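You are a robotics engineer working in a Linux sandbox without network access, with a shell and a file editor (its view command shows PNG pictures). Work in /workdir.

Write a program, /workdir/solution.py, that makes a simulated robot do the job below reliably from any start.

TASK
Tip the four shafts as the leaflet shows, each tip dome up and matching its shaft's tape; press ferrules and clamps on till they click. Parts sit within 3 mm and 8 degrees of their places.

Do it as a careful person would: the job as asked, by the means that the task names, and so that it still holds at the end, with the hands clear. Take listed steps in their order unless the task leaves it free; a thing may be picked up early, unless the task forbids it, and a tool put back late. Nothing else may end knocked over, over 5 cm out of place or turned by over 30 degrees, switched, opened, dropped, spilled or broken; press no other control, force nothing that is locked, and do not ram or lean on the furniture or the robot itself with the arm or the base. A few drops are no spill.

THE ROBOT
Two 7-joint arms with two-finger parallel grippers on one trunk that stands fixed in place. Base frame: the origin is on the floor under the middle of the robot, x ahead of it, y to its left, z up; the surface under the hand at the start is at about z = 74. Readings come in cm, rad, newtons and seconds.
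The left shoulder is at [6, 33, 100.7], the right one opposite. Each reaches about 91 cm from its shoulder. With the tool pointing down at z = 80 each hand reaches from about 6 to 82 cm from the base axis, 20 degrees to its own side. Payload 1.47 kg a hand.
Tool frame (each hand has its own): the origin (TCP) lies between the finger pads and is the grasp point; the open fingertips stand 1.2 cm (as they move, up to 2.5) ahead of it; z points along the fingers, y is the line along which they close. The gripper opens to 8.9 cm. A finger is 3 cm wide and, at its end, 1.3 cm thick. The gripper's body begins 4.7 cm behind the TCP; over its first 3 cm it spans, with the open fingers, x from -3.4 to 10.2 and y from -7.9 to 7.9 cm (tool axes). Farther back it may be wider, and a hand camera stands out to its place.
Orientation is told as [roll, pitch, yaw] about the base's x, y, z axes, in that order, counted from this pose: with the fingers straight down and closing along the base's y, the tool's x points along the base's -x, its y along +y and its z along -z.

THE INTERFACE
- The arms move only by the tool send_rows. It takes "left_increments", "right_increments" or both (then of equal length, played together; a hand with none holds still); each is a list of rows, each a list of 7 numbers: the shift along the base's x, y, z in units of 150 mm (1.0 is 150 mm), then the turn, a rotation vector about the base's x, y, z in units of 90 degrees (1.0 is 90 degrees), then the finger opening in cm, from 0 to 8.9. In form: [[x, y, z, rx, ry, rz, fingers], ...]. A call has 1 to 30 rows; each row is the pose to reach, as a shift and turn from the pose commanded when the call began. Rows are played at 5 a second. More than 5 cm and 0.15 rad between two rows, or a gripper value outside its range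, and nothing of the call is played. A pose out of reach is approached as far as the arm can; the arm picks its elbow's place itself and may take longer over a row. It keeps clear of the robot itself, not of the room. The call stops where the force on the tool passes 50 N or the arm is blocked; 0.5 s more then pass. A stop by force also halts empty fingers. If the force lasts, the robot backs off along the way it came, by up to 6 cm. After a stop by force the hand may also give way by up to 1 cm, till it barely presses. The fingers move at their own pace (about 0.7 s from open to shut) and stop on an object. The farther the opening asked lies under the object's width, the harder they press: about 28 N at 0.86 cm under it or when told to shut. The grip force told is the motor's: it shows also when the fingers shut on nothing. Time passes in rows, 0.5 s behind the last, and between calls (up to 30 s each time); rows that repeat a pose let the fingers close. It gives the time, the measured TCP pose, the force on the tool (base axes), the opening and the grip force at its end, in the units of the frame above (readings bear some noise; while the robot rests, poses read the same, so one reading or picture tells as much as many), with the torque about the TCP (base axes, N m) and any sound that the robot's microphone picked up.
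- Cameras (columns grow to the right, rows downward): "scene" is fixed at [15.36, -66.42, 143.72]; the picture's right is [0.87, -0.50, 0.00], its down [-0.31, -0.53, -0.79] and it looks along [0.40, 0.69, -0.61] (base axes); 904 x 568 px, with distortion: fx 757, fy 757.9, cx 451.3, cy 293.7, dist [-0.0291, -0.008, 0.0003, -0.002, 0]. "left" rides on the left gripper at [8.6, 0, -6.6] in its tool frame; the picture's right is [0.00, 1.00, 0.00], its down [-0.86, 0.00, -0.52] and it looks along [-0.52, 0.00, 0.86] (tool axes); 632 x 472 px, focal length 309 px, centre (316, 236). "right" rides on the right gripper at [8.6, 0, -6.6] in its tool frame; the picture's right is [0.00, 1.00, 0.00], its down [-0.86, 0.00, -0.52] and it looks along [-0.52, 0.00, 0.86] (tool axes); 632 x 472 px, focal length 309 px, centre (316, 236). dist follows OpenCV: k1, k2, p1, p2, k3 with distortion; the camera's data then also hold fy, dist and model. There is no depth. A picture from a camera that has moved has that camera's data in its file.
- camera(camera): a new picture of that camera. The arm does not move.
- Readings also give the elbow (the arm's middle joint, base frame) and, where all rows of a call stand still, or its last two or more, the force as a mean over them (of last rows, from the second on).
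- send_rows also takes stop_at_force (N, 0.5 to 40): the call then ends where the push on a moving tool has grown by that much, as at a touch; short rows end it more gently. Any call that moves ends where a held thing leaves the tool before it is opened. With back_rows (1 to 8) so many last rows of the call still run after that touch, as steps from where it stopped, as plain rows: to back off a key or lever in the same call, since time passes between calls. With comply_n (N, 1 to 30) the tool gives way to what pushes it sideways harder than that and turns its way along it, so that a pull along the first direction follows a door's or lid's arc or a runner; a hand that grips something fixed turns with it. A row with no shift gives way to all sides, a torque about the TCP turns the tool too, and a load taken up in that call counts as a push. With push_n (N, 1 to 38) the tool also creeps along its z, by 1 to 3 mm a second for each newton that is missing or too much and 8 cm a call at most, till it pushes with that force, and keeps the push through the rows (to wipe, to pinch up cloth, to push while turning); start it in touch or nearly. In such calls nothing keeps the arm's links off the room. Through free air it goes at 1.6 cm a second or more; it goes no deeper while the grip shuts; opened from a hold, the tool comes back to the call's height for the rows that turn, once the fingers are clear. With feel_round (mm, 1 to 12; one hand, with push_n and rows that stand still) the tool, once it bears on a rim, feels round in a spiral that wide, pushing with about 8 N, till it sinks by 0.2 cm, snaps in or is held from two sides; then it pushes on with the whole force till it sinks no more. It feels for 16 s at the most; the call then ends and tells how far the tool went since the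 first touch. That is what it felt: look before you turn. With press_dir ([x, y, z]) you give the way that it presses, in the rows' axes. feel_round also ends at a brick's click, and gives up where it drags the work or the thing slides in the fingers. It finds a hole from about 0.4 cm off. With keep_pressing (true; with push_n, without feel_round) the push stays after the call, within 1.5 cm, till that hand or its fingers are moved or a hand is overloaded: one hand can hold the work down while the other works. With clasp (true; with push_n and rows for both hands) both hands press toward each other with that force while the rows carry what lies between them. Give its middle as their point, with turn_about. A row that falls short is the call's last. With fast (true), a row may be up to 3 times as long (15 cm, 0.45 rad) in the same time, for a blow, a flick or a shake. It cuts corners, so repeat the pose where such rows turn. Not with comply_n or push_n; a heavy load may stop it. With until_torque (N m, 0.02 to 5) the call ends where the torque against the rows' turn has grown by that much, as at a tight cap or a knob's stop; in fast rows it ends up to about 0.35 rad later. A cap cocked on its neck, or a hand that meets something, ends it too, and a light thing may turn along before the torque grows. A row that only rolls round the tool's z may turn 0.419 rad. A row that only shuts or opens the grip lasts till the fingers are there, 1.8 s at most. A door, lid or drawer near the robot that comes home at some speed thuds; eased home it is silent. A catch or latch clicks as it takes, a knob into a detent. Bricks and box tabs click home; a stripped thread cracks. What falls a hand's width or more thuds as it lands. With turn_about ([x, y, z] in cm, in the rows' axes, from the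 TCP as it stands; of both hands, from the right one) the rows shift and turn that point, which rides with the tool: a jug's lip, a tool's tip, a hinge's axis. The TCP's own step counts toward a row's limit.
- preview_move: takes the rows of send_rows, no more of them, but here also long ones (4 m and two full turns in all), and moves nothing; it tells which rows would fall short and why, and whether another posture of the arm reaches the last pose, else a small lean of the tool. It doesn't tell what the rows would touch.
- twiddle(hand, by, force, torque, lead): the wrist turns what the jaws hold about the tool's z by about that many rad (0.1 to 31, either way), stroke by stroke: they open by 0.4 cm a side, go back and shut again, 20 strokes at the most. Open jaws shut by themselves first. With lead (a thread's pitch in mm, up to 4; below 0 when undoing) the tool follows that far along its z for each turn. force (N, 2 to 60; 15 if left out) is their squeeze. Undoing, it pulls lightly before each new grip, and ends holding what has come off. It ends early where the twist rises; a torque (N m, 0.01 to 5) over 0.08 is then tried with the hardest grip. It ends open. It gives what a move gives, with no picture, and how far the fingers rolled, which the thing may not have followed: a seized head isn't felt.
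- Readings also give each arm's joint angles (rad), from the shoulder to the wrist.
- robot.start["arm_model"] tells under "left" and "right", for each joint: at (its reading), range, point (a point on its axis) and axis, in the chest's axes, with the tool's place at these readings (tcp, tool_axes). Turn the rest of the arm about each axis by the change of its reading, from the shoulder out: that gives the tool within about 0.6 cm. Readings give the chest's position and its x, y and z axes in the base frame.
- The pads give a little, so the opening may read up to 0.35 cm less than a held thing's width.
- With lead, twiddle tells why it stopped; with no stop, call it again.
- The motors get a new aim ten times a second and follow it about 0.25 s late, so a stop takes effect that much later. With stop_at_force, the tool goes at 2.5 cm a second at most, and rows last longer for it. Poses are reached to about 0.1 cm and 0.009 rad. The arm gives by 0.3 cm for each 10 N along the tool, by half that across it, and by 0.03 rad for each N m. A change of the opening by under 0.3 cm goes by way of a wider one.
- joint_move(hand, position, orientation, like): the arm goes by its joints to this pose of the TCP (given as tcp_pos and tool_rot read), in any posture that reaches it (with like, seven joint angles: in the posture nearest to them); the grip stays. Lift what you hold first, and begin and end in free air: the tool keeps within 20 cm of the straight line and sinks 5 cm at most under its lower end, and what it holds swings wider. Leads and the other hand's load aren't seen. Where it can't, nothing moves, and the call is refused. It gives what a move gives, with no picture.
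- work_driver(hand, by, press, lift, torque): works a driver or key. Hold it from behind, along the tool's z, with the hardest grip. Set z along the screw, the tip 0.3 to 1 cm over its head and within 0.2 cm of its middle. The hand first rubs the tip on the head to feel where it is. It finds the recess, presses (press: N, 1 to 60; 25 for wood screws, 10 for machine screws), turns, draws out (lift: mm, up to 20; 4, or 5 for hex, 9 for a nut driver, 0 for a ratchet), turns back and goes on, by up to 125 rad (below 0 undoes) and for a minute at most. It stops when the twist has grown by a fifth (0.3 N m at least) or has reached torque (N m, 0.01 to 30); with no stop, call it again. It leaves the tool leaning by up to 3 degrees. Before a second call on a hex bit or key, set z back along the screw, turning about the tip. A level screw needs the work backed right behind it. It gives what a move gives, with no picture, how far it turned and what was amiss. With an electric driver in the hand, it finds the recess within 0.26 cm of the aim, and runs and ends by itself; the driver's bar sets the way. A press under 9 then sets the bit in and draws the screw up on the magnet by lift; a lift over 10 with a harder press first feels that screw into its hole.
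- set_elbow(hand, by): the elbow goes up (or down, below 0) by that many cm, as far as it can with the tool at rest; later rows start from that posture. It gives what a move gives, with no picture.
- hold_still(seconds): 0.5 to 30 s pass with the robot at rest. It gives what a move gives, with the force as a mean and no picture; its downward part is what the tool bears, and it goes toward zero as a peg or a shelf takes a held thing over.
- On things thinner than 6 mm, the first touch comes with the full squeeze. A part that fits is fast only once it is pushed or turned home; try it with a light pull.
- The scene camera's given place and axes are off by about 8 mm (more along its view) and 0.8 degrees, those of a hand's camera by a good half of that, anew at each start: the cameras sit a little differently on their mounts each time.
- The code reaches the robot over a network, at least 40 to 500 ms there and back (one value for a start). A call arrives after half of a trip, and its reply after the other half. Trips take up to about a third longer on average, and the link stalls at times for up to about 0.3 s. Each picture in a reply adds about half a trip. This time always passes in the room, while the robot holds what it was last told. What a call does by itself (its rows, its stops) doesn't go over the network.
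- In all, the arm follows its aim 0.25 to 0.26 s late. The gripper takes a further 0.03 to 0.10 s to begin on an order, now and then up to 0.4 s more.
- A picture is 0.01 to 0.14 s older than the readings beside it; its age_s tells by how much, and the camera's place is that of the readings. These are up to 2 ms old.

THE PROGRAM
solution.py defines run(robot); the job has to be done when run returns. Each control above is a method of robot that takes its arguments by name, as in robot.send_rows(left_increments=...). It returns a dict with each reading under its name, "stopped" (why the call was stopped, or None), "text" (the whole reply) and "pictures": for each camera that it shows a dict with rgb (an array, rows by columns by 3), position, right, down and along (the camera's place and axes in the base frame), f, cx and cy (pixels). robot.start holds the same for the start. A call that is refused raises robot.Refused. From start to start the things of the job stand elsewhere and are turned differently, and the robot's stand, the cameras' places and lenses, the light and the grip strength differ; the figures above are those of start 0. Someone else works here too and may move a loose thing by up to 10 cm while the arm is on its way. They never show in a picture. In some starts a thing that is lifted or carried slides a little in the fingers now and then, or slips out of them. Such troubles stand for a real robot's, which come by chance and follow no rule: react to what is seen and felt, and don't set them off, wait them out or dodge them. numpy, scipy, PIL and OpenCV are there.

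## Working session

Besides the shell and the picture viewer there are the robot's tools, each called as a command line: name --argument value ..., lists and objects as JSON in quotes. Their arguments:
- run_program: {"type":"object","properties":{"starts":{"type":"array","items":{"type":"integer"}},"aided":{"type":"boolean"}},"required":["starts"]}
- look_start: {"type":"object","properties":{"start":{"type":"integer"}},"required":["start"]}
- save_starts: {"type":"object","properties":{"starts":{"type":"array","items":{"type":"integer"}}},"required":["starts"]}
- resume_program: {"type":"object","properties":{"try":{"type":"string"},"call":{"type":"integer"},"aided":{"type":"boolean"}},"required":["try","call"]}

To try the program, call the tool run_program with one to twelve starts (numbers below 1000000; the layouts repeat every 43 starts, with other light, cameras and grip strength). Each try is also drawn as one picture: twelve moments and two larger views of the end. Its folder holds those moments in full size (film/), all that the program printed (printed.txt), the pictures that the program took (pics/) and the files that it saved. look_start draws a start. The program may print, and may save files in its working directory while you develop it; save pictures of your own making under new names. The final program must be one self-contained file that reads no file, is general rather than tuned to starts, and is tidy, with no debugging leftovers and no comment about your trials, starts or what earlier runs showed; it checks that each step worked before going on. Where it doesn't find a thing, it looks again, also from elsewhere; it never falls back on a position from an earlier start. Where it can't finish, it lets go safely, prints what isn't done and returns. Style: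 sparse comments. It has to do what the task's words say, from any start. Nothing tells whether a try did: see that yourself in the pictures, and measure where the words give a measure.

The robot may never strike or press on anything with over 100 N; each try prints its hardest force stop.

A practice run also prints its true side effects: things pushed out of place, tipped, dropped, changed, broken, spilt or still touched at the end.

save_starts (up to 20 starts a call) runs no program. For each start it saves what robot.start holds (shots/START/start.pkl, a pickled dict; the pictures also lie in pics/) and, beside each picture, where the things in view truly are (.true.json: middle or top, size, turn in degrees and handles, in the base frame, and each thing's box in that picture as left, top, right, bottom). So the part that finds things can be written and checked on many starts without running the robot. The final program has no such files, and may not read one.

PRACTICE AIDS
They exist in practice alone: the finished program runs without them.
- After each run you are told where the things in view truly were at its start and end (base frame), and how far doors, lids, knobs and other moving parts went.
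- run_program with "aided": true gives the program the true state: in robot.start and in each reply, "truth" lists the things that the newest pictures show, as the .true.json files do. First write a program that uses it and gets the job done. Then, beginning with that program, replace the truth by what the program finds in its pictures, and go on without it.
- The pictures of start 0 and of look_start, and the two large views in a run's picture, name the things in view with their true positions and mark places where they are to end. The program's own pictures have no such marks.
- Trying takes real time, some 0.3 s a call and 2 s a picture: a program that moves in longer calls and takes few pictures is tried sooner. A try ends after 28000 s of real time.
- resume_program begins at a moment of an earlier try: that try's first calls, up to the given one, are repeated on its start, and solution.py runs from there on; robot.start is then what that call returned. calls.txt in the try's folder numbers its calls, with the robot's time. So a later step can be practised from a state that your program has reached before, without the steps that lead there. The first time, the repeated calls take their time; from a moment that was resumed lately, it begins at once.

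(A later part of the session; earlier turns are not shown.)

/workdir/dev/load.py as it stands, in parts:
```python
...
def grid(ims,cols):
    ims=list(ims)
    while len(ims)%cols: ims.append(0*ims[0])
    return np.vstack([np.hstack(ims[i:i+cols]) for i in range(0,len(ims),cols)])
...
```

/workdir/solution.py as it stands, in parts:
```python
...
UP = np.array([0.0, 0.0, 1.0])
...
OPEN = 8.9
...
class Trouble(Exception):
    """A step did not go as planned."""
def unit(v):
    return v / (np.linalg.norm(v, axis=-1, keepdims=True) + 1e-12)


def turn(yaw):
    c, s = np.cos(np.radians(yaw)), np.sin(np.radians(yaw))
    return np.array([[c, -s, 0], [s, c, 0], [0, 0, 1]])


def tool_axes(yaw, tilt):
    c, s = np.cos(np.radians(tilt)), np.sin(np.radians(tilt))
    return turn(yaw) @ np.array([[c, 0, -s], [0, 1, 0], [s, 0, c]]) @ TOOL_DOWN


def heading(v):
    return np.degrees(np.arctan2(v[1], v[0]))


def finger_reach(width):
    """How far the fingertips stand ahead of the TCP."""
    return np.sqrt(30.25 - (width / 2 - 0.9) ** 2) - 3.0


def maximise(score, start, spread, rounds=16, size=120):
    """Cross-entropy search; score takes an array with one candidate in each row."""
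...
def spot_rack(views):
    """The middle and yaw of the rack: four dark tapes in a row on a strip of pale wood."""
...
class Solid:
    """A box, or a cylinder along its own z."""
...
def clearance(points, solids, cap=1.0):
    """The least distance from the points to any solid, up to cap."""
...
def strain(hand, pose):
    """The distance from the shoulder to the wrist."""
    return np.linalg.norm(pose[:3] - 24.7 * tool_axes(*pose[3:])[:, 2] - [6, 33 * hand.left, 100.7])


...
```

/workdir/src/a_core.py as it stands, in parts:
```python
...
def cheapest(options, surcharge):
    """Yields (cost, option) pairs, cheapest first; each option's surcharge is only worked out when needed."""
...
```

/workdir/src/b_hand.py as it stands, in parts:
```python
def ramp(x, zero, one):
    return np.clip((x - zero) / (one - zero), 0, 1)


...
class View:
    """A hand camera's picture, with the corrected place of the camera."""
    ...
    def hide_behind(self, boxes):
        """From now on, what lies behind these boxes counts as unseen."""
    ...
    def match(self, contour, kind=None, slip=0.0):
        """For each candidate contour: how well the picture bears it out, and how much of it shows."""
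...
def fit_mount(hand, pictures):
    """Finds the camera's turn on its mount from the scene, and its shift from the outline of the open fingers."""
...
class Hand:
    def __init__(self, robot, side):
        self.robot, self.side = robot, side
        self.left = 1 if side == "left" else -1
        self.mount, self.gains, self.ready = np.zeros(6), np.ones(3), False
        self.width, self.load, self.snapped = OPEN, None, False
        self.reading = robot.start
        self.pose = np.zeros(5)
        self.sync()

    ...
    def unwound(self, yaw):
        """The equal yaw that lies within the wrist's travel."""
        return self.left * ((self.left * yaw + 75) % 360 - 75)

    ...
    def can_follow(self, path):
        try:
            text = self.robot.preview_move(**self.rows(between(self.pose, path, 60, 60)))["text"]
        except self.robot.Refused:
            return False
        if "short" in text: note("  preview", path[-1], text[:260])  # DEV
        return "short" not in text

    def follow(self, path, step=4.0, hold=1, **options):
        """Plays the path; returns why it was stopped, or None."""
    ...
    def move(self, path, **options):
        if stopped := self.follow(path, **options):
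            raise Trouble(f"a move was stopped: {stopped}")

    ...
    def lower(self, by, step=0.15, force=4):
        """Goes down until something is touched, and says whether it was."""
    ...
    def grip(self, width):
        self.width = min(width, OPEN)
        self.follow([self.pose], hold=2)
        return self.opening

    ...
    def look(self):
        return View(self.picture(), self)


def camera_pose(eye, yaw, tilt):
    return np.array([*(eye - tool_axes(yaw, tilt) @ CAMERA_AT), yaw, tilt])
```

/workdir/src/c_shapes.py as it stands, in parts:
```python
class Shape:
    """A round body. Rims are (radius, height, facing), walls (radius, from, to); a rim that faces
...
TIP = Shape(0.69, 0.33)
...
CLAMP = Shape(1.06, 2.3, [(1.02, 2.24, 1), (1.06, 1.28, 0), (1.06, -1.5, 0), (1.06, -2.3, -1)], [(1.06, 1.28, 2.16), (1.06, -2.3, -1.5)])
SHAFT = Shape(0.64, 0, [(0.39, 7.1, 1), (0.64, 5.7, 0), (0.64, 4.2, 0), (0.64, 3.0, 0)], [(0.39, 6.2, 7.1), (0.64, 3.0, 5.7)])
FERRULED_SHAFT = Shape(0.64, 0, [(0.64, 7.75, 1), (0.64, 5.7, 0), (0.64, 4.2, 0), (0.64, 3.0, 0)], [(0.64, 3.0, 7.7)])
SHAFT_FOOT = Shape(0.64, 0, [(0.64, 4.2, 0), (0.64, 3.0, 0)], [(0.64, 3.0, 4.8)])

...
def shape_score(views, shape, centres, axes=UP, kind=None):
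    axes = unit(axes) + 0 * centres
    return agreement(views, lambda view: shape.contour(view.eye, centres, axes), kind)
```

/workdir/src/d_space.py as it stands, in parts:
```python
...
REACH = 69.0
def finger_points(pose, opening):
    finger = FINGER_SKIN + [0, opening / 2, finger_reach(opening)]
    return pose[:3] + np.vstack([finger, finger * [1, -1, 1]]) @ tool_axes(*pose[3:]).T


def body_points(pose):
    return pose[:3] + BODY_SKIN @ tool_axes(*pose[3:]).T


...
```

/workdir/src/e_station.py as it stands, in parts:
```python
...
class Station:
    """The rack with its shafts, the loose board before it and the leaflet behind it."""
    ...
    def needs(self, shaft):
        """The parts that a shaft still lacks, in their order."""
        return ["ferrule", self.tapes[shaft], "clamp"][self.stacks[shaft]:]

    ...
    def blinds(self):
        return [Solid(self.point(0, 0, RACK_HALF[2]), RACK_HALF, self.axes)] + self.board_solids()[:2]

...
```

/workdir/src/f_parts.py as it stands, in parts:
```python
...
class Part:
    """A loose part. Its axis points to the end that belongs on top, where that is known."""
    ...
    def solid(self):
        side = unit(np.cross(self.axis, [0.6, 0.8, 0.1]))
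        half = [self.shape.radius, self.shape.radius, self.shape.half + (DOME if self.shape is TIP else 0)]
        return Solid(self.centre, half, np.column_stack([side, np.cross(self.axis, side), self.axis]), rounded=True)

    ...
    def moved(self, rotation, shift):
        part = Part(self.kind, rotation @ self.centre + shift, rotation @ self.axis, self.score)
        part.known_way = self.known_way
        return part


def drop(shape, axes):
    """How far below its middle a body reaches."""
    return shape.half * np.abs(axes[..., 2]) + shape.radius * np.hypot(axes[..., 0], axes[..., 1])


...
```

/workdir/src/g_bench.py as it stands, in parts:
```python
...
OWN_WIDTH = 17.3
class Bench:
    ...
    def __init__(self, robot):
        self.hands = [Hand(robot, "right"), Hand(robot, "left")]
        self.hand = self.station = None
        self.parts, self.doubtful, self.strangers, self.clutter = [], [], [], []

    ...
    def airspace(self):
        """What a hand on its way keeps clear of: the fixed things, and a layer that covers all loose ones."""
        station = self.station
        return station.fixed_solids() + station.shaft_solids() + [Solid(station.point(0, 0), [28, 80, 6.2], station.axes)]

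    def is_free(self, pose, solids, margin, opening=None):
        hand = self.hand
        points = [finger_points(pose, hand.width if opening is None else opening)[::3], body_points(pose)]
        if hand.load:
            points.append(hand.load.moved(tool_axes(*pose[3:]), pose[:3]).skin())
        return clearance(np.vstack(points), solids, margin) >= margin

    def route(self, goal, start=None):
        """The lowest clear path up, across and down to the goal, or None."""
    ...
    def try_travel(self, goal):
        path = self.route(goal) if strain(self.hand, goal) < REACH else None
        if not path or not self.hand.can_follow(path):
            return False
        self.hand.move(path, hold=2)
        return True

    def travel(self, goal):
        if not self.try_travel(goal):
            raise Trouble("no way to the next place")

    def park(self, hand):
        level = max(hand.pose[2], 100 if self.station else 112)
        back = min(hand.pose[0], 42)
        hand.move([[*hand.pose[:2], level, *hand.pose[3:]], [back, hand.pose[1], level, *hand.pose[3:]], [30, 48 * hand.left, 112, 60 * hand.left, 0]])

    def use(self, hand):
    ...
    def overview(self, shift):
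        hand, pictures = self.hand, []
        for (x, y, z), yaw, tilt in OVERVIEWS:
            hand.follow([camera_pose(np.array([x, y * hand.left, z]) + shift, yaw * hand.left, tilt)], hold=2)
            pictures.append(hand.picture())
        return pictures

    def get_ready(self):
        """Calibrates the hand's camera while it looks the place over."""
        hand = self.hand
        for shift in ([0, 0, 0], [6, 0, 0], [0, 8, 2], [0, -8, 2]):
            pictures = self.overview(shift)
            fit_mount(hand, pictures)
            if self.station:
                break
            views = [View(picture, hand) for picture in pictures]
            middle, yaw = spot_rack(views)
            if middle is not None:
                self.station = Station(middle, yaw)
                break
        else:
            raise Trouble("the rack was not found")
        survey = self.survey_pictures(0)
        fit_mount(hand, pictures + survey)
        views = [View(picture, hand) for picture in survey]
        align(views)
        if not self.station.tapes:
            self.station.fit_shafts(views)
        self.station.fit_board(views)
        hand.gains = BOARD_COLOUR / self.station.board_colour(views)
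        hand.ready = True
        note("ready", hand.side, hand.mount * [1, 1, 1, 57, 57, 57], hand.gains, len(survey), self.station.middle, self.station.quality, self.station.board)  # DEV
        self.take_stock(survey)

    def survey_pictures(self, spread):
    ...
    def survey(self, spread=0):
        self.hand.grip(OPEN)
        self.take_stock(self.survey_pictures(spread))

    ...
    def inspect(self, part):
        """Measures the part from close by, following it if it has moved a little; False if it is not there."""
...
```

```bash
cd /workdir && cat > src/h_grasp.py <<'E'
TILTS = (-60, 30)
# How high above an upright part's foot the fingertips may hold it for fitting, best first.
GRIP_HEIGHTS = {"ferrule": (0.85, 1.2), "clamp": (3.0,)}


class Grasp:
    """A hold on a part whose middle lies across (along the tool's x) and depth behind the fingertips.

    swing is the change of tilt with which the part is then set down."""

    def __init__(self, part, yaw, tilt, across, depth, spare, swing=0.0, width=None):
        self.part, self.swing, self.width = part, swing, width or 2 * part.shape.radius
        self.opening = self.width + spare
        axes = tool_axes(yaw, tilt)
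        self.pose = np.array([*(part.centre - axes @ [across, 0, finger_reach(self.width) - depth]), yaw, tilt])
        self.gap = drop(part.shape, part.axis) - finger_drop(tilt, across, depth)

    def load(self):
        """The part in the tool's frame."""
        axes = tool_axes(*self.pose[3:])
        return self.part.moved(axes.T, -axes.T @ self.pose[:3])


def finger_drop(tilt, across, depth):
    """How far below a held part's middle the fingers reach."""
    c, s = np.cos(np.radians(tilt)), np.sin(np.radians(tilt))
    return depth * c - across * s + 1.5 * abs(s)


def awkward(hand, yaw):
    return max(abs(yaw * hand.left - 100) - 100, 0) / 100 + abs(yaw - hand.pose[3]) / 1500


def fitting_grasps(hand, part):
    """Holds from straight above on an upright part, each with its cost."""
    heights = GRIP_HEIGHTS.get(part.kind, (0.15,))
    for yaw, across, height, spare in itertools.product(range(-30, 300, 10), (0, 0.45, -0.45, 0.85, -0.85), heights, (1.5, 0.8)):
        cost = awkward(hand, yaw * hand.left) + across ** 2 + height - heights[0] + 0.4 * (1.5 - spare)
        yield cost, Grasp(part, yaw * hand.left, 0, across, part.shape.half - height, spare)


def moving_grasps(hand, part, turning):
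    """Holds by which a part can be set down elsewhere: as it lies, or turned toward upright."""
    shape = part.shape
    if part.lean < 10 or part.lean > 170:
        yaws = [hand.left * yaw for yaw in range(-30, 300, 15)]
    else:
        yaws = [hand.unwound(heading(part.axis) + flip) for flip in (0, 180)]
    if part.lean > 130:
        finals = {90: 0, 100: 0.1, 105: 0.3} if shape is TIP else {90: 0, 100: 0.3}
    else:
        finals = {0: 0, 15: 0.1, 25: 0.25, 35: 0.5} if shape is TIP else {0: 0, 7: 0.2} if shape is CLAMP else {0: 0, 7: 0.1, 14: 0.3}
    walls = np.concatenate([np.arange(low + 0.03, high, 0.06) for _, low, high in shape.walls])
    across, depth = (grid.ravel() for grid in np.meshgrid(np.arange(-3, 3.01, 0.1), np.arange(-2.2, 3, 0.1)))
    for yaw, tilt in itertools.product(yaws, np.arange(TILTS[0], TILTS[1] + 1, 5)):
        lean = np.degrees(np.arctan2(-part.axis @ turn(yaw)[:, 0], part.axis[2]))
        swings = {np.sign(lean) * final - lean: cost for final, cost in finals.items()} if turning else {0: abs(tilt) / 60}
        if turning and part.lean > 170:
            swings.update({-swing: cost for swing, cost in swings.items()})
        swings = {swing: cost for swing, cost in swings.items() if TILTS[0] - 3 <= tilt + swing <= TILTS[1] + 3}
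        if not swings:
            continue
        axis = part.axis @ tool_axes(yaw, tilt)
        back = depth[:, None] - walls * axis[2]
        inside = np.minimum(1.5 - np.abs(across[:, None] + walls * axis[0]), np.minimum(back, 3 - back))
        held = 0.06 * ramp(inside, 0, 0.35).sum(1) / (0.45 if shape is TIP else 0.7)
        gap = drop(shape, part.axis) - finger_drop(tilt, across, depth)
        for swing, cost in swings.items():
            fall = finger_drop(tilt + swing, across, depth) - drop(shape, tool_axes(yaw, tilt + swing) @ axis)
            cost = (cost + awkward(hand, yaw) + 3 * (1 - np.minimum(held, 1)) ** 2 + 1.5 * np.maximum(fall + 0.1, 0)
                    + 0.03 * np.abs(across) + (max(abs(tilt + 10), abs(tilt + swing + 10)) / 90) ** 2)
            for least, spare in itertools.product((0.05, 0.35, 1.1), (1.5, 0.8)):
                k = np.where((gap > least) & (held > 0.3) & (fall < 0.7), cost, np.inf).argmin()
                if gap[k] > least and held[k] > 0.3 and fall[k] < 0.7:
                    yield cost[k] + 0.4 * (1.5 - spare), Grasp(part, yaw, tilt, across[k], depth[k], spare, swing)
    if not turning and abs(part.lean - 90) < 12:
        for flip, across, depth, spare in itertools.product((90, 270), (0, 0.7, -0.7), (0.4, 0.0), (1.5, 0.8)):
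            yaw = hand.unwound(heading(part.axis) + flip)
            yield 1.2 - depth + across ** 2 + awkward(hand, yaw), Grasp(part, yaw, 0, across, depth, spare, width=2 * shape.half)


class Planner(Bench):
    """Chooses grasps and places that the room and the arm allow."""

    def crowding(self, pose, opening, floor, solids):
        """What it costs that the hand comes near things; infinite if it would touch them."""
        if strain(self.hand, pose) > REACH:
            return np.inf
        fingers = finger_points(pose, opening)
        room = clearance(fingers, [solid for solid in solids if solid.centre[2] + solid.span[2] > floor + 0.3], 0.8)
        if room < 0.12:
            return np.inf
        body = body_points(pose)
        room = min(room, clearance(body, solids, 1.1) - 0.3)
        if room < 0.12:
            return np.inf
        points, station = np.vstack([fingers[::2], body]), self.station
        yards = [Solid(station.point(0, side * (OWN_WIDTH + 30)), [25, 30, height], station.axes) for side, height in ((1, 2), (-1, 7))]
        posts = [Solid([*point[:2], station.table], [0.3, 0.3, point[2] - station.table], rounded=True)
                 for point in self.clutter if np.linalg.norm((point - pose[:3])[:2]) < 16 and np.linalg.norm(point - self.focus) > 1.4]
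        return 2.5 * (0.8 - room) ** 2 - 0.4 * max(clearance(points, yards, 0), -3) + 2 * (0.5 - max(clearance(points, posts, 0.5), -0.3))

    def clear_grasps(self, part, options):
        solids, self.focus = self.solids(part), part.centre
        tried = [yaw for place, yaw in self.blocked if np.linalg.norm(place - part.centre) < 0.8]

        def surcharge(grasp):
            again = sum(abs(np.cos(np.radians(yaw - grasp.pose[3]))) ** 8 for yaw in tried)
            return self.crowding(grasp.pose, grasp.opening, part.bottom, solids) + 2 * again

        return cheapest(options, surcharge)

    def way_to(self, goal, start=None):
        """A path to the goal that ends with a short straight descent, or None."""
        path = self.route(goal + [0, 0, 2, 0, 0], start)
        return path and path + [goal]

    def plan_fitting(self, part):
        for cost, grasp in itertools.islice(self.clear_grasps(part, fitting_grasps(self.hand, part)), 0, 60, 5):
            path = self.way_to(grasp.pose)
            if path and self.hand.can_follow(path):
                note("plan fit", round(cost, 2), grasp.pose, grasp.load().centre, grasp.opening)  # DEV
                return grasp
        return None

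    def free_spots(self, part):
        """Level places with room round them, each with its cost."""
        station, solids = self.station, self.solids(part)
        for u, v in itertools.product(np.arange(-19, -4, 0.9), np.arange(-14.4, 14.5, 0.9)):
            spot = station.point(u, v)
            inside = (BOARD_HALF - np.abs((spot - station.board[:3]) @ turn(station.board[3])))[:2].min()
            if inside > 1.6 or inside < -1.6:
                spot[2] += 1.0 * (inside > 0)
                above = [solid for solid in solids if solid.centre[2] + solid.span[2] > spot[2] + 0.3]
                room = clearance(spot + np.outer([0.4, 1.5, 3, 4.5], UP), above, 3.2)
                if room > 1.8:
                    yield 3.2 - room + 0.01 * abs(v) + 0.3 * (inside < 0), spot

    def places(self, grasp, spots):
        """Poses at which the held part rests on a free spot, best first, with the part as it then lies."""
        hand, load, solids = self.hand, grasp.load(), self.solids(grasp.part)
        tilt, options = grasp.pose[4] + grasp.swing, []
        for yaw in range(-30, 300, 15):
            yaw *= hand.left
            laid = load.moved(tool_axes(yaw, tilt), 0)
            sink = max(-laid.bottom, -finger_points(np.array([0, 0, 0, yaw, tilt]), grasp.width)[:, 2].min())
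            cost = awkward(hand, yaw) + 0.8 * (1 + laid.axis @ self.station.axes[:, 0]) * (50 < laid.lean < 130)
            options += [(cost + room, (np.array([*(spot - laid.centre)[:2], spot[2] + sink, yaw, tilt]), spot)) for room, spot in spots]

        def surcharge(option):
            pose, spot = option
            self.focus = spot
            return self.crowding(pose, grasp.width + 1.5, spot[2], solids)

        for _, (pose, spot) in cheapest(options, surcharge):
            laid = load.moved(tool_axes(*pose[3:]), pose[:3])
            laid.axis = UP if laid.lean < 50 else -UP if laid.lean > 130 else unit(laid.axis * [1, 1, 0])
            laid.centre[2] = spot[2] + drop(laid.shape, laid.axis)
            yield pose, laid

    def can_go_on(self, part, laid):
        """Whether the part, laid down so, could be taken for its next step."""
        parts, self.parts = self.parts, [other for other in self.parts if other is not part]
        options = fitting_grasps(self.hand, laid) if laid.lean < 10 else moving_grasps(self.hand, laid, True)
        cost, _ = next(self.clear_grasps(laid, options), (np.inf, None))
        self.parts = parts
        return cost < 2.5

    def plan_move(self, part, turning):
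        """A grasp, a pose at which to let go, and the part as it then lies; or None."""
        spots = sorted(self.free_spots(part), key=lambda spot: spot[0])[:80]
        tried = []
        for cost, grasp in self.clear_grasps(part, moving_grasps(self.hand, part, turning)):
            if any(np.abs([*(grasp.pose - other.pose)[3:], grasp.swing - other.swing]).max() < 8 for other in tried):
                continue
            tried.append(grasp)
            if len(tried) > 8 or cost > 4:
                break
            path = self.way_to(grasp.pose)
            if not path or not self.hand.can_follow(path):
                continue
            for pose, laid in itertools.islice(self.places(grasp, spots), 0, 60, 6):
                onward = self.can_go_on(part, laid) and self.way_to(pose, grasp.pose)
                if onward and self.hand.can_follow(path[-3:] + onward):
                    note("plan move", turning, round(cost, 2), grasp.pose, grasp.load().centre, "gap", round(grasp.gap, 2), grasp.swing, pose, laid.centre, laid.axis)  # DEV
                    return grasp, pose, laid
        return None
E
cat > src/i_job.py <<'E'
SHAFT_SHAPES = (SHAFT, FERRULED_SHAFT, TIPPED_SHAFT, SHAFT_FOOT)


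def sight_part(view, part, reach):
    """Where the view shows a part of known height and attitude, and how surely."""
    def score(shifts):
        return shape_score([view], part.shape, part.centre + shifts, part.axis, part.kind) - 0.02 * (shifts ** 2).sum(1) / reach ** 2

    shift, value = max((maximise(score, np.zeros(3), [spread, spread, 0], 10) for spread in (reach / 3, reach)), key=lambda fit: fit[1])
    return part.centre + shift, value


def sight_shafts(view, station, shaft):
    """Where the view shows the foot of a shaft, judged from the whole row."""
    def score(shifts):
        sums = 0
        for k, (foot, stack) in enumerate(zip(station.shafts, station.stacks)):
            contour = SHAFT_SHAPES[stack].contour(view.eye, foot + shifts, UP + 0 * shifts)
            sums = sums + np.array(view.match(contour)) * (2 if k == shaft else 1)
        return sums[0] / (sums[1] + 20) - 0.1 * (shifts ** 2).sum(1)

    shift, value = max((maximise(score, np.zeros(3), [spread] * 3, 12) for spread in (0.08, 0.2)), key=lambda fit: fit[1])
    note("  shafts", shift, round(value, 2))  # DEV
    return station.shafts[shaft] + shift


def sight_load(view, load):
    """The held part in the tool's frame, as the view shows it."""
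    def varied(changes):
        return load.centre + changes[:, :3], Rotation.from_rotvec(np.outer(changes[:, 3], [0, 1, 0])).apply(load.axis)

    def score(changes):
        centres, axes = varied(changes)
        doubt = np.log1p((changes / [0.3, 0.08, 0.1, 0.02]) ** 2).sum(1)
        return shape_score([view], load.shape, view.tcp + centres @ view.tool.T, axes @ view.tool.T, load.kind) - 0.008 * doubt

    fits = [maximise(score, np.zeros(4), np.array([0.1, 0.05, 0.05, 0.01]) * wide, 12) for wide in (1, 4)]
    change, value = max(fits, key=lambda fit: fit[1])
    note("  load", load.kind, change * [1, 1, 1, 57], round(value, 2))  # DEV
    (centre,), (axis,) = varied(change[None])
    return Part(load.kind, centre, axis, value)


class Job(Planner):
    def take(self, grasp):
        """Grips the part and lifts it a little."""
        hand, part = self.hand, grasp.part
        hand.grip(grasp.opening)
        rise = 2 * drop(part.shape, part.axis) - grasp.gap + 0.6
        self.travel(grasp.pose + [0, 0, rise, 0, 0])
        view = hand.look()
        view.hide_behind(self.station.blinds())
        centre, score = sight_part(view, part, 0.3)
        note("hover", centre - part.centre, round(score, 2), view.tcp - hand.pose[:3], truth_near(part.centre))  # DEV
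        if score < 0.28 or np.linalg.norm(centre - part.centre) > 0.6:
            raise Trouble("the part is not where it was")
        hand.shift(grasp.pose[:3] + centre - part.centre - view.tcp + (rise - 0.2) * UP, hold=0)
        floor = hand.pose[2] - rise + 0.2 - grasp.gap
        feel = grasp.gap < 0.25
        touched = hand.lower(hand.pose[2] - floor - max(grasp.gap, 0.5), step=0.3, force=5)
        if feel and not touched:
            touched = hand.lower(0.9)
        note("  down", touched, round(hand.pose[2] - floor, 2), round(grasp.gap, 2))  # DEV
        if touched and hand.pose[2] > floor + grasp.gap + 0.3:
            self.blocked.append((part.centre, grasp.pose[3]))
            hand.shift(rise * UP)
            raise Trouble("the fingers met something")
        if feel:
            hand.shift((grasp.gap + (0.1 if touched else 0.4)) * UP)
        width = hand.grip(grasp.width - 0.6)
        note("  grip", width, hand.reading[hand.side + "_gripper_force"], hand.reading[hand.side + "_force"])  # DEV
        if abs(width - grasp.width + 0.05) > 0.25:
            hand.grip(grasp.opening)
            hand.shift(rise * UP)
            raise Trouble("the grip missed")
        hand.load, hand.held_width = grasp.load(), width
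        hand.load.centre[1] = 0
        self.parts.remove(part)
        hand.shift(1.5 * UP, step=0.7, hold=0)

    def check_hold(self):
        if self.hand.opening < self.hand.held_width - 0.25:
            self.hand.load = None
            raise Trouble("the part slipped out")

    def let_go(self, spare=1.2, rise=3.0):
        hand = self.hand
        hand.grip(hand.held_width + 0.4)
        hand.grip(hand.held_width + spare)
        hand.load = None
        hand.shift(rise * UP, step=1.0, hold=0)

    def move_part(self, part, turning):
        """Sets the part down on a free spot; False if no way to do so was found."""
        plan = self.plan_move(part, turning)
        if not plan:
            return False
        grasp, pose, laid = plan
        self.take(grasp)
        self.travel(pose + [0, 0, 1.0, 0, 0])
        self.check_hold()
        touched = self.hand.lower(1.6)
        note("  set down", touched, self.hand.pose - pose)  # DEV
        self.hand.shift(0.1 * UP, hold=0)
        self.let_go(rise=2 * laid.shape.half + 1)
        self.parts.append(laid)
        return True

    def aim(self, shaft, tolerance):
        """Brings the held part's foot just over the top of the shaft; returns how far above it is."""
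        hand, station = self.hand, self.station
        top = STACK_TOPS[station.stacks[shaft]] * UP
        for yaw in station.yaw + hand.left * np.array([0, 15, 30, -15, 50, 70]):
            foot = tool_axes(yaw, 0) @ (hand.load.centre - hand.load.shape.half * hand.load.axis)
            if self.try_travel(np.array([*(station.shafts[shaft] + top + 0.9 * UP - foot), yaw, 0])):
                break
        else:
            raise Trouble("no way to the shaft")
        for _ in range(6):
            self.check_hold()
            view = hand.look()
            hand.load = sight_load(view, hand.load)
            held = hand.load.moved(view.tool, view.tcp)
            view.hide_behind([held.solid()])
            miss = sight_shafts(view, station, shaft) + top - held.centre + held.shape.half * held.axis
            note("aim", miss, view.tcp - hand.pose[:3], truth_near(held.centre), held.centre)  # DEV
            if np.hypot(*miss[:2]) < tolerance:
                break
            goal = hand.pose + [*(miss + 0.9 * UP), 0, 0]
            hand.move([goal + [0, 0, 1.5, 0, 0], goal], step=0.8)
        return -miss[2]

    def fit_ferrule(self, shaft):
        hand = self.hand
        height = self.aim(shaft, 0.12)
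        hand.snapped = False
        hand.lower(height + 1.6, step=0.2)
        if not hand.snapped:
            hand.follow([hand.pose], push_n=12, feel_round=4)
        snapped = hand.snapped
        hand.move([hand.pose], hold=2, push_n=12) if snapped else None
        self.let_go()
        if not snapped:
            raise Trouble("the ferrule did not click")

    def fit_tip(self, shaft):
        hand = self.hand
        height = self.aim(shaft, 0.07)
        touched = hand.lower(height + 0.5, step=0.12, force=3)
        hand.shift(0.05 * UP, hold=0)
        hand.look()  # DEV
        middle = hand.pose[:3] + hand.axes @ hand.load.centre
        self.let_go(rise=1.0)
        hand.look()  # DEV
        level = middle[2] + finger_reach(1.4) - 1.1
        yaw = hand.pose[3]
        for pinch in (yaw + 90 * hand.left, yaw):
            hand.move([[*middle[:2], level + 2.2, *hand.pose[3:]], [*middle[:2], level + 2.2, pinch, 0]])
            hand.lower(2.2, step=0.4)
            note("  pinch", hand.grip(0.85), hand.reading[hand.side + "_force"])  # DEV
            hand.grip(1.7)
            hand.grip(2.8)
        hand.shift(2.2 * UP)
        hand.look()  # DEV
        self.side_view(shaft)

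    def side_view(self, shaft):
        hand, station = self.hand, self.station
        hand.grip(OPEN)
        for tilt, swing in itertools.product((45, 35, 25), (0, 20, -20, 40)):
            yaw, rise = station.yaw + swing * hand.left, np.radians(47 - tilt)
            eye = station.shafts[shaft] + 8.2 * UP + 15 * turn(yaw) @ [-np.cos(rise), 0, np.sin(rise)]
            if self.is_free(camera_pose(eye, yaw, tilt), self.airspace(), 0.3) and self.try_travel(camera_pose(eye, yaw, tilt)):
                note("side", tilt, swing)  # DEV
                return hand.look()
        return None

    def fit_clamp(self, shaft):
        hand = self.hand
        height = self.aim(shaft, 0.05)
        hand.snapped = False
        z = hand.pose[2]
        touched = hand.lower(height + 3.8, step=0.12, force=3)
        note("  clamp", touched, round(z - hand.pose[2] - height, 2), hand.snapped)  # DEV
        hand.look()  # DEV
        if z - hand.pose[2] - height > 1.5:
            hand.follow([hand.pose], hold=5, push_n=12)
        snapped = hand.snapped
        self.let_go()
        if not snapped:
            raise Trouble("the clamp did not click")

    def reaches(self, hand, point):
        return strain(hand, np.array([*(point + 2.5 * UP), 0, 0])) < REACH - 1.5

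    def fetch(self, shaft):
        """Ends with the shaft's next part in the hand, upright."""
        station = self.station
        kind, goal = station.needs(shaft)[0], station.shafts[shaft] + 10 * UP
        part = None
        for _ in range(8):
            if part not in self.parts:
                found = [part for part in self.parts if part.kind == kind]
                if not found:
                    self.survey()
                    continue
                part = min(found, key=lambda part: 20 * (10 < part.lean < 170) + np.linalg.norm(part.centre - goal))
            self.use(max(self.hands, key=lambda hand: 4 * self.reaches(hand, part.centre) + 2 * self.reaches(hand, goal) + (hand is self.hand)))
            if part not in self.parts:
                continue
            if not self.inspect(part):
                self.strangers.append((kind, part.centre))
                self.parts.remove(part)
                continue
            upright = part.lean < 10
            if upright:
                part.axis = UP
                grasp = self.reaches(self.hand, goal) and self.plan_fitting(part)
                if grasp:
                    return self.take(grasp)
            if (not upright and self.move_part(part, True)) or self.move_part(part, False):
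                part = self.parts[-1]
            else:
                raise Trouble("no way to grip the part")
        raise Trouble(f"no {kind} was brought")

    def start(self):
        for hand in self.hands:
            self.park(hand)
        self.find_rack()
        self.use(self.hands[int(self.station.middle[1] > 2)])

    def work(self):
        station = self.station
        for stack, fit in enumerate((self.fit_ferrule, self.fit_tip, self.fit_clamp)):
            for shaft in range(4):
                for _ in range(2):
                    if station.stacks[shaft] != stack:
                        continue
                    try:
                        note("=====", stack, shaft, self.hand.reading["t"])  # DEV
                        self.fetch(shaft)
                        fit(shaft)
                        station.stacks[shaft] += 1
                    except Trouble as trouble:
                        note("TROUBLE", trouble)  # DEV
                        print(stack, shaft, trouble)


def run(robot):
    job = Job(robot)
    job.start()
    job.work()
    job.park(job.hand)
    print(job.station.stacks)
E
cat > dev/dev.py <<'E'
import atexit, pickle, re, time
np.set_printoptions(suppress=True, precision=2, linewidth=250)
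LOG = open("log.txt", "w")
KEPT = []


def note(*things):
    print(*[round(float(t), 2) if isinstance(t, (float, np.floating)) else t for t in things], file=LOG, flush=True)


def brief(text):
    return [re.sub(r"; the commanded.*|stopped in|\(\w+ hand\)|the force on the tool changed by as much as was ", "", line)[:150] for line in text.split("\n")
            if line.startswith(("heard", "stopped")) or "went since" in line or "out of reach" in line]


def keep(hand, reply):
    picture = dict(reply["pictures"][hand.side])
    picture.pop("rgb")
    truth = reply.get("truth")
    load = hand.load and (hand.load.kind, hand.load.centre, hand.load.axis)
    KEPT.append(dict(side=hand.side, pic=picture, mount=hand.mount.copy(), gains=hand.gains, opening=hand.opening, pose=hand.pose.copy(), load=load,
                     truth=truth["things"] if isinstance(truth, dict) else truth, t=hand.reading["t"]))
    note(f"    [pic {len(KEPT) - 1}]", hand.pose, hand.reading[hand.side + "_joint angles"])
    with open("kept.pkl", "ab") as file:
        pickle.dump(KEPT[-1], file)


def truth_near(point):
    things = [t for t in KEPT[-1]["truth"] or [] if t["name"].endswith(("cue tip", "ferrule", "tip clamp"))]
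    if not things:
        return ""
    t = min(things, key=lambda t: np.linalg.norm(np.array(t["centre"]) - point))
    return f"<{t['name'].split()[0]} {t['centre']} {t['tilt']}>"
E
python3 - <<'E'
p='/workdir/src/c_shapes.py'; s=open(p).read()
s=s.replace('''SHAFT_FOOT =''','''TIPPED_SHAFT = Shape(0.64, 0, [(0.64, 5.7, 0), (0.64, 4.2, 0), (0.64, 3.0, 0)], [(0.64, 3.0, 7.2)])
SHAFT_FOOT =''')
open(p,'w').write(s)
p='/workdir/src/g_bench.py'; s=open(p).read()
a=s.index('    def get_ready('); b=s.index('        survey = self.survey_pictures(0)')
s=s[:a]+'''    def find_rack(self):
        hand = self.hand = self.hands[0]
        for shift in ([0, 0, 0], [6, 0, 0], [0, 8, 2], [0, -8, 2]):
            pictures = self.overview(shift)
            fit_mount(hand, pictures)
            middle, yaw = spot_rack([View(picture, hand) for picture in pictures])
            if middle is not None:
                self.station = Station(middle, yaw)
                return
        raise Trouble("the rack was not found")

    def get_ready(self):
        """Calibrates the hand's camera while it looks the place over."""
        hand = self.hand
        pictures = self.overview([0, 0, 0])
'''+s[b:]
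s=s.replace("self.strangers, self.clutter = [], [], [], []","self.strangers, self.clutter, self.blocked = [], [], [], [], []")
open(p,'w').write(s)
p='/workdir/src/b_hand.py'; s=open(p).read()
s=s.replace("self.width, self.load, self.snapped = OPEN, None, False","self.width, self.load, self.held_width, self.snapped = OPEN, None, 0.0, False")
open(p,'w').write(s)
E
cat > dev/build.sh <<'E'
#!/bin/bash
# build.sh [dev files]: joins src/*.py (and the dev files) into solution.py; without any, the DEV lines are dropped
cd /workdir; python3 - "$@" <<'P'
import glob,sys
s='\n\n\n'.join(open(f).read().strip('\n') for f in sorted(glob.glob('src/*.py'))+sys.argv[1:])+'\n'
if len(sys.argv)==1: s=''.join(l for l in s.splitlines(True) if '# DEV' not in l)
compile(s,'solution.py','exec'); open('solution.py','w').write(s); print(s.count('\n'),'lines')
P
python3 -m pyflakes solution.py 2>/dev/null
E
dev/build.sh dev/dev.py; python3 - <<'E'
import json,glob
for s in range(30):
    f=glob.glob(f'/workdir/shots/{s}/pics/*scene*.true.json')
    if not f: continue
    T=json.load(open(f[0])); T=T['things'] if isinstance(T,dict) else T
    b=[t for t in T if t['name']=='tip parts board']; P=[t for t in T if t['name'].endswith(('cue tip','ferrule','tip clamp'))]
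    if not b: print(s,'no board'); continue
    b=b[0]['centre']; gap=[t['name'].split()[0][:3] for t in P if 7<t['centre'][0]-b[0]<10.2 and abs(t['centre'][1]-b[1])<11.5]
    print(s,(round(b[0]+13.1),round(b[1])),len(P),'gap',gap,[(t['name'].split()[0][:3],t['tilt']) for t in P if t['tilt']>3],end=' ; ')
E
```

```text
1467 lines
0 no board
1 no board
2 no board
3 (54, 0) 12 gap [] [('ora', 90)] ; 4 no board
5 no board
6 no board
7 no board
8 no board
9 no board
10 no board
11 no board
12 no board
13 no board
14 no board
15 no board
16 no board
17 no board
18 no board
19 no board
20 no board
21 no board
22 no board
23 no board
24 no board
25 no board
26 no board
27 no board
28 no board
29 (49, 0) 12 gap [] [] ; 
```

run_program --starts '[29]' --aided true

```text
start 29: the program ran to its end; ended at 1230 s after 740 calls; force stops 0; side effects: none; picture: runs/011_start29/film.png
truly, at the start (base frame, cm): blue cue tip middle [42.8, -2.2, 75.4], turned -24.0 degrees; brown cue tip middle [25.7, 11.5, 74.4], turned -72.0 degrees; green cue tip middle [30.2, -11.7, 74.4], turned 33.0 degrees; black cue tip middle [26.1, 15.6, 74.4], turned 50.0 degrees; white ferrule middle [26.3, -8.6, 74.9], turned 127.0 degrees; orange tip clamp middle [30.7, 14.9, 76.3], turned 45.0 degrees; white ferrule middle [33.0, -3.6, 75.9], turned -48.0 degrees; orange tip clamp middle [34.1, 8.9, 77.3], turned -165.0 degrees; white ferrule middle [42.1, 15.0, 74.9], turned 85.0 degrees; orange tip clamp middle [42.8, -15.0, 76.3], turned 59.0 degrees; white ferrule middle [28.1, 8.5, 74.9], turned 17.0 degrees; orange tip clamp middle [27.5, 1.0, 76.3], turned 96.0 degrees; brass thumb nut middle [37.3, 19.3, 74.7], turned -90.0 degrees; tip parts board middle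 [36.2, 0.0, 74.8], turned -90.0 degrees; black rubber wheel middle [45.3, 19.3, 74.5], turned -90.0 degrees; brass thumb nut middle [41.3, 24.5, 74.7], turned -90.0 degrees
truly, at the end (base frame, cm): blue cue tip middle [49.3, 10.5, 82.1], turned -35.0 degrees; brown cue tip middle [49.3, 3.5, 82.1], turned 95.0 degrees; green cue tip middle [49.3, -3.5, 82.1], turned 126.0 degrees; black cue tip middle [49.6, -10.3, 82.1], turned -125.0 degrees; white ferrule middle [49.3, 10.5, 80.8], turned -59.0 degrees; orange tip clamp middle [62.2, -5.6, 76.4], turned -70.0 degrees; white ferrule middle [49.3, -10.5, 80.8], turned 132.0 degrees; orange tip clamp middle [49.3, 10.5, 81.4], turned 68.0 degrees; white ferrule middle [49.3, -3.5, 80.8], turned -174.0 degrees; orange tip clamp middle [39.2, 14.5, 75.1], turned 1.0 degrees; white ferrule middle [49.3, 3.5, 80.8], turned -167.0 degrees; orange tip clamp middle [49.3, 3.5, 81.3], turned 101.0 degrees; purple diamond inlay middle [32.8, -46.9, 75.3], turned 100.0 degrees; black bar inlay middle [32.8, -52.1, 75.3], turned -1.0 degrees; black dot inlay middle [32.8, -41.7, 75.3], turned 87.0 degrees; red dot inlay middle [37.3, -49.5, 75.3], turned 82.0 degrees
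2 0 the clamp did not click
2 0 the clamp did not click
2 1 the clamp did not click
2 1 the clamp did not click
2 3 the clamp did not click
2 3 no way to grip the part
[2, 2, 3, 2]
```

```bash
cd /workdir && grep -v "\[pic" runs/011_start29/log.txt | cut -c1-200 | sed -n '1,75p'
```

```text
ready right [-0.42 -0.05 -0.86  0.3   0.18  0.34] [1.15 1.17 1.23] 8 [49.32  0.01 73.86] 0.5 [36.24 -0.02 73.86  0.12]
stock ['black', 'green', 'brown', 'blue'] 11.4 [36.24 -0.02 73.86  0.12] 0 missing [] 
   ferrule [28.11  8.49 74.79] 1 0.77 
   ferrule [42.1  15.05 74.83] 179 0.73 
   blue [42.82 -2.19 75.15] 179 0.67 
   ferrule [26.32 -8.63 74.8 ] 180 0.70 
   ferrule [33.03 -3.61 75.79] 179 0.69 
   green [ 30.26 -11.74  74.16] 3 0.63 
   clamp [27.51  0.98 76.08] 0 0.58 
   clamp [34.11  8.91 77.11] 0 0.57 
   clamp [30.71 14.9  76.14] 1 0.57 
   black [26.14 15.58 74.25] 173 0.61 
   clamp [ 42.83 -15.    76.1 ] 0 0.55 
   brown [25.69 11.52 74.13] 2 0.57 
   green [49.33 -3.41 76.59] 173 0.51? 
   blue [49.36 10.58 76.59] 9 0.50? 
   ferrule [ 44.14 -18.92  77.58] 101 0.66? 
   blue [43.61 -4.53 79.65] 84 0.40? 
   ferrule [ 46.25 -18.84  77.55] 92 0.60? 
   ferrule [ 32.3  -19.49  74.66] 92 0.56? 
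   black [53.41 18.55 74.66] 78 0.50? 
   black [44.75 18.66 74.62] 91 0.49? 
   black [53.31 18.59 74.61] 76 0.48? 
   black [48.66 23.99 74.55] 85 0.45? 
   ferrule [ 38.09 -19.44  74.73] 106 0.48? 
   brown [ 37.48 -18.27  74.45] 68 0.37? 
   brown [ 52.41 -21.62  76.11] 47 0.34?
===== 0 0 52.3
  top votes ferrule [ 0.    0.01 -1.  ] [-4.59]
inspect 3 ferrule [33.04 -3.59 75.9 ] [-0.   -0.01  1.  ] 1 0.57 True <white [33.0, -3.6, 75.9] 0>
plan fit 0.43 [  33.04   -3.59   78.66 -180.      0.  ] [0.   0.   2.76] 2.78
hover [ 0.06 -0.    0.  ] 0.37 [ 0.17 -0.07 -0.13] <white [33.0, -3.6, 75.9] 0>
  down False 1.2 1.2
  grip 1.29 16.5 [-0.5, -0.1, -1.0]
  load ferrule [-0.05  0.02  0.26  0.06] 0.41
  shafts [ 0.2  -0.02 -0.09] 0.47
aim [-0.1  -0.02 -0.62] [ 0.23 -0.03 -0.11] <white [49.3, -10.5, 82.7] 1> [ 49.63 -10.49  82.42]
  rows {'stop_at_force': 4} 125.4 [49.48, -10.52, 84.9] [-1.4, -0.5, 0.3] [' row 7 : asked']
  rows {'push_n': 12, 'feel_round': 4} 128.0 [49.41, -10.6, 83.57] [-0.3, 0.6, -0.1] ['the right tool went since the first touch: [-0.04, 0.0, -0.06]', 'heard: snap', ' row 2 : it sank and bears again
  rows {'push_n': 12} 129.4 [49.43, -10.59, 83.57] [-6.9, -2.1, 14.1] []
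===== 0 1 134.2
  top votes ferrule [0.01 0.   1.  ] [3.84]
inspect 3 ferrule [42.14 15.15 74.9 ] [0.01 0.   1.  ] 1 0.6 True <white [42.1, 15.0, 74.9] 0>
plan fit 0.05 [  42.14   15.15   77.31 -100.      0.  ] [0.   0.   2.41] 2.78
hover [-0.02 -0.02  0.  ] 0.54 [-0.    0.17 -0.76] <white [42.1, 15.0, 74.9] 0>
  down False 0.85 0.85
  grip 1.28 15.6 [-0.1, -0.6, -0.6]
  load ferrule [-0.12  0.02  0.22 -0.08] 0.37
  shafts [0.1  0.11 0.02] 0.47
aim [-0.16 -0.24 -0.15] [ 0.12  0.3  -0.51] <white [49.5, -3.3, 82.1] 0> [49.58 -3.15 82.07]
  load ferrule [-0.03  0.    0.03 -0.01] 0.39
  shafts [ 0.14 -0.01 -0.01] 0.48
aim [ 0.09  0.12 -0.85] [ 0.06  0.08 -0.57] <white [49.2, -3.6, 82.9] 0> [49.38 -3.61 82.73]
  load ferrule [-0.02 -0.    0.03  0.02] 0.37
  shafts [-0.02  0.09 -0.04] 0.44
aim [-0.03 -0.1  -0.81] [-0.09  0.27 -0.67] <white [49.3, -3.4, 82.9] 0> [49.34 -3.31 82.66]
  rows {'stop_at_force': 4} 179.0 [49.21, -3.44, 84.6] [0.4, -0.1, -0.3] [' row 7 : asked']
  rows {'push_n': 12, 'feel_round': 4} 181.9 [49.22, -3.47, 83.29] [-0.1, 0.5, 1.4] ['the right tool went since the first touch: [0.02, -0.02, -0.2]', 'heard: snap', ' row 2 : it sank and bears again,
  rows {'push_n': 12} 183.3 [49.25, -3.46, 82.99] [-2.8, -2.7, 10.5] []
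===== 0 2 188.1
  top votes ferrule [ 0.01 -0.   -1.  ] [-3.76]
inspect 3 ferrule [28.18  8.49 74.91] [-0.01  0.    1.  ] 1 0.68 True <white [28.1, 8.5, 74.9] 0>
plan fit 0.91 [  28.18    8.49   77.66 -190.      0.  ] [0.   0.   2.76] 2.78
hover [-0. -0.  0.] 0.4 [ 0.04 -0.1  -0.76] <white [28.1, 8.5, 74.9] 0>
  down False 1.2 1.2
  grip 1.28 16.1 [0.3, -0.3, 0.0]
  preview [49.32  3.51 85.55  0.08  0.  ] right hand would fall short: row 5, 6 (row 5: joint 7 at its end (1 is at the shoulder); short by 0.1 cm and 0.07 rad; another posture of the arm reaches the 
  load ferrule [-0.14  0.03  0.28  0.13] 0.4
  shafts [ 0.09 -0.07  0.05] 0.5
aim [-0.13  0.08 -0.17] [ 0.09 -0.13 -0.41] <white [49.5, 3.4, 82.2] 1> [49.54  3.37 82.11]
  load ferrule [-0.04  0.    0.04 -0.08] 0.43
  shafts [0.04 0.13 0.01] 0.5
aim [-0.05  0.04 -0.79] [ 0.05  0.05 -0.51] <white [49.3, 3.4, 82.8] 1> [49.42  3.61 82.7 ]
  rows {'stop_at_force': 4} 231.4 [49.23, 3.65, 84.81] [-0.5, -0.2, -0.2] [' row 6 : asked']
  rows {'push_n': 12, 'feel_round': 4} 234.0 [49.28, 3.6, 83.84] [-0.1, 0.5, -0.3] ['the right tool went since the first touch: [-0.03, -0.04, -0.07]', 'heard: snap', ' row 2 : it sank and bears again
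```

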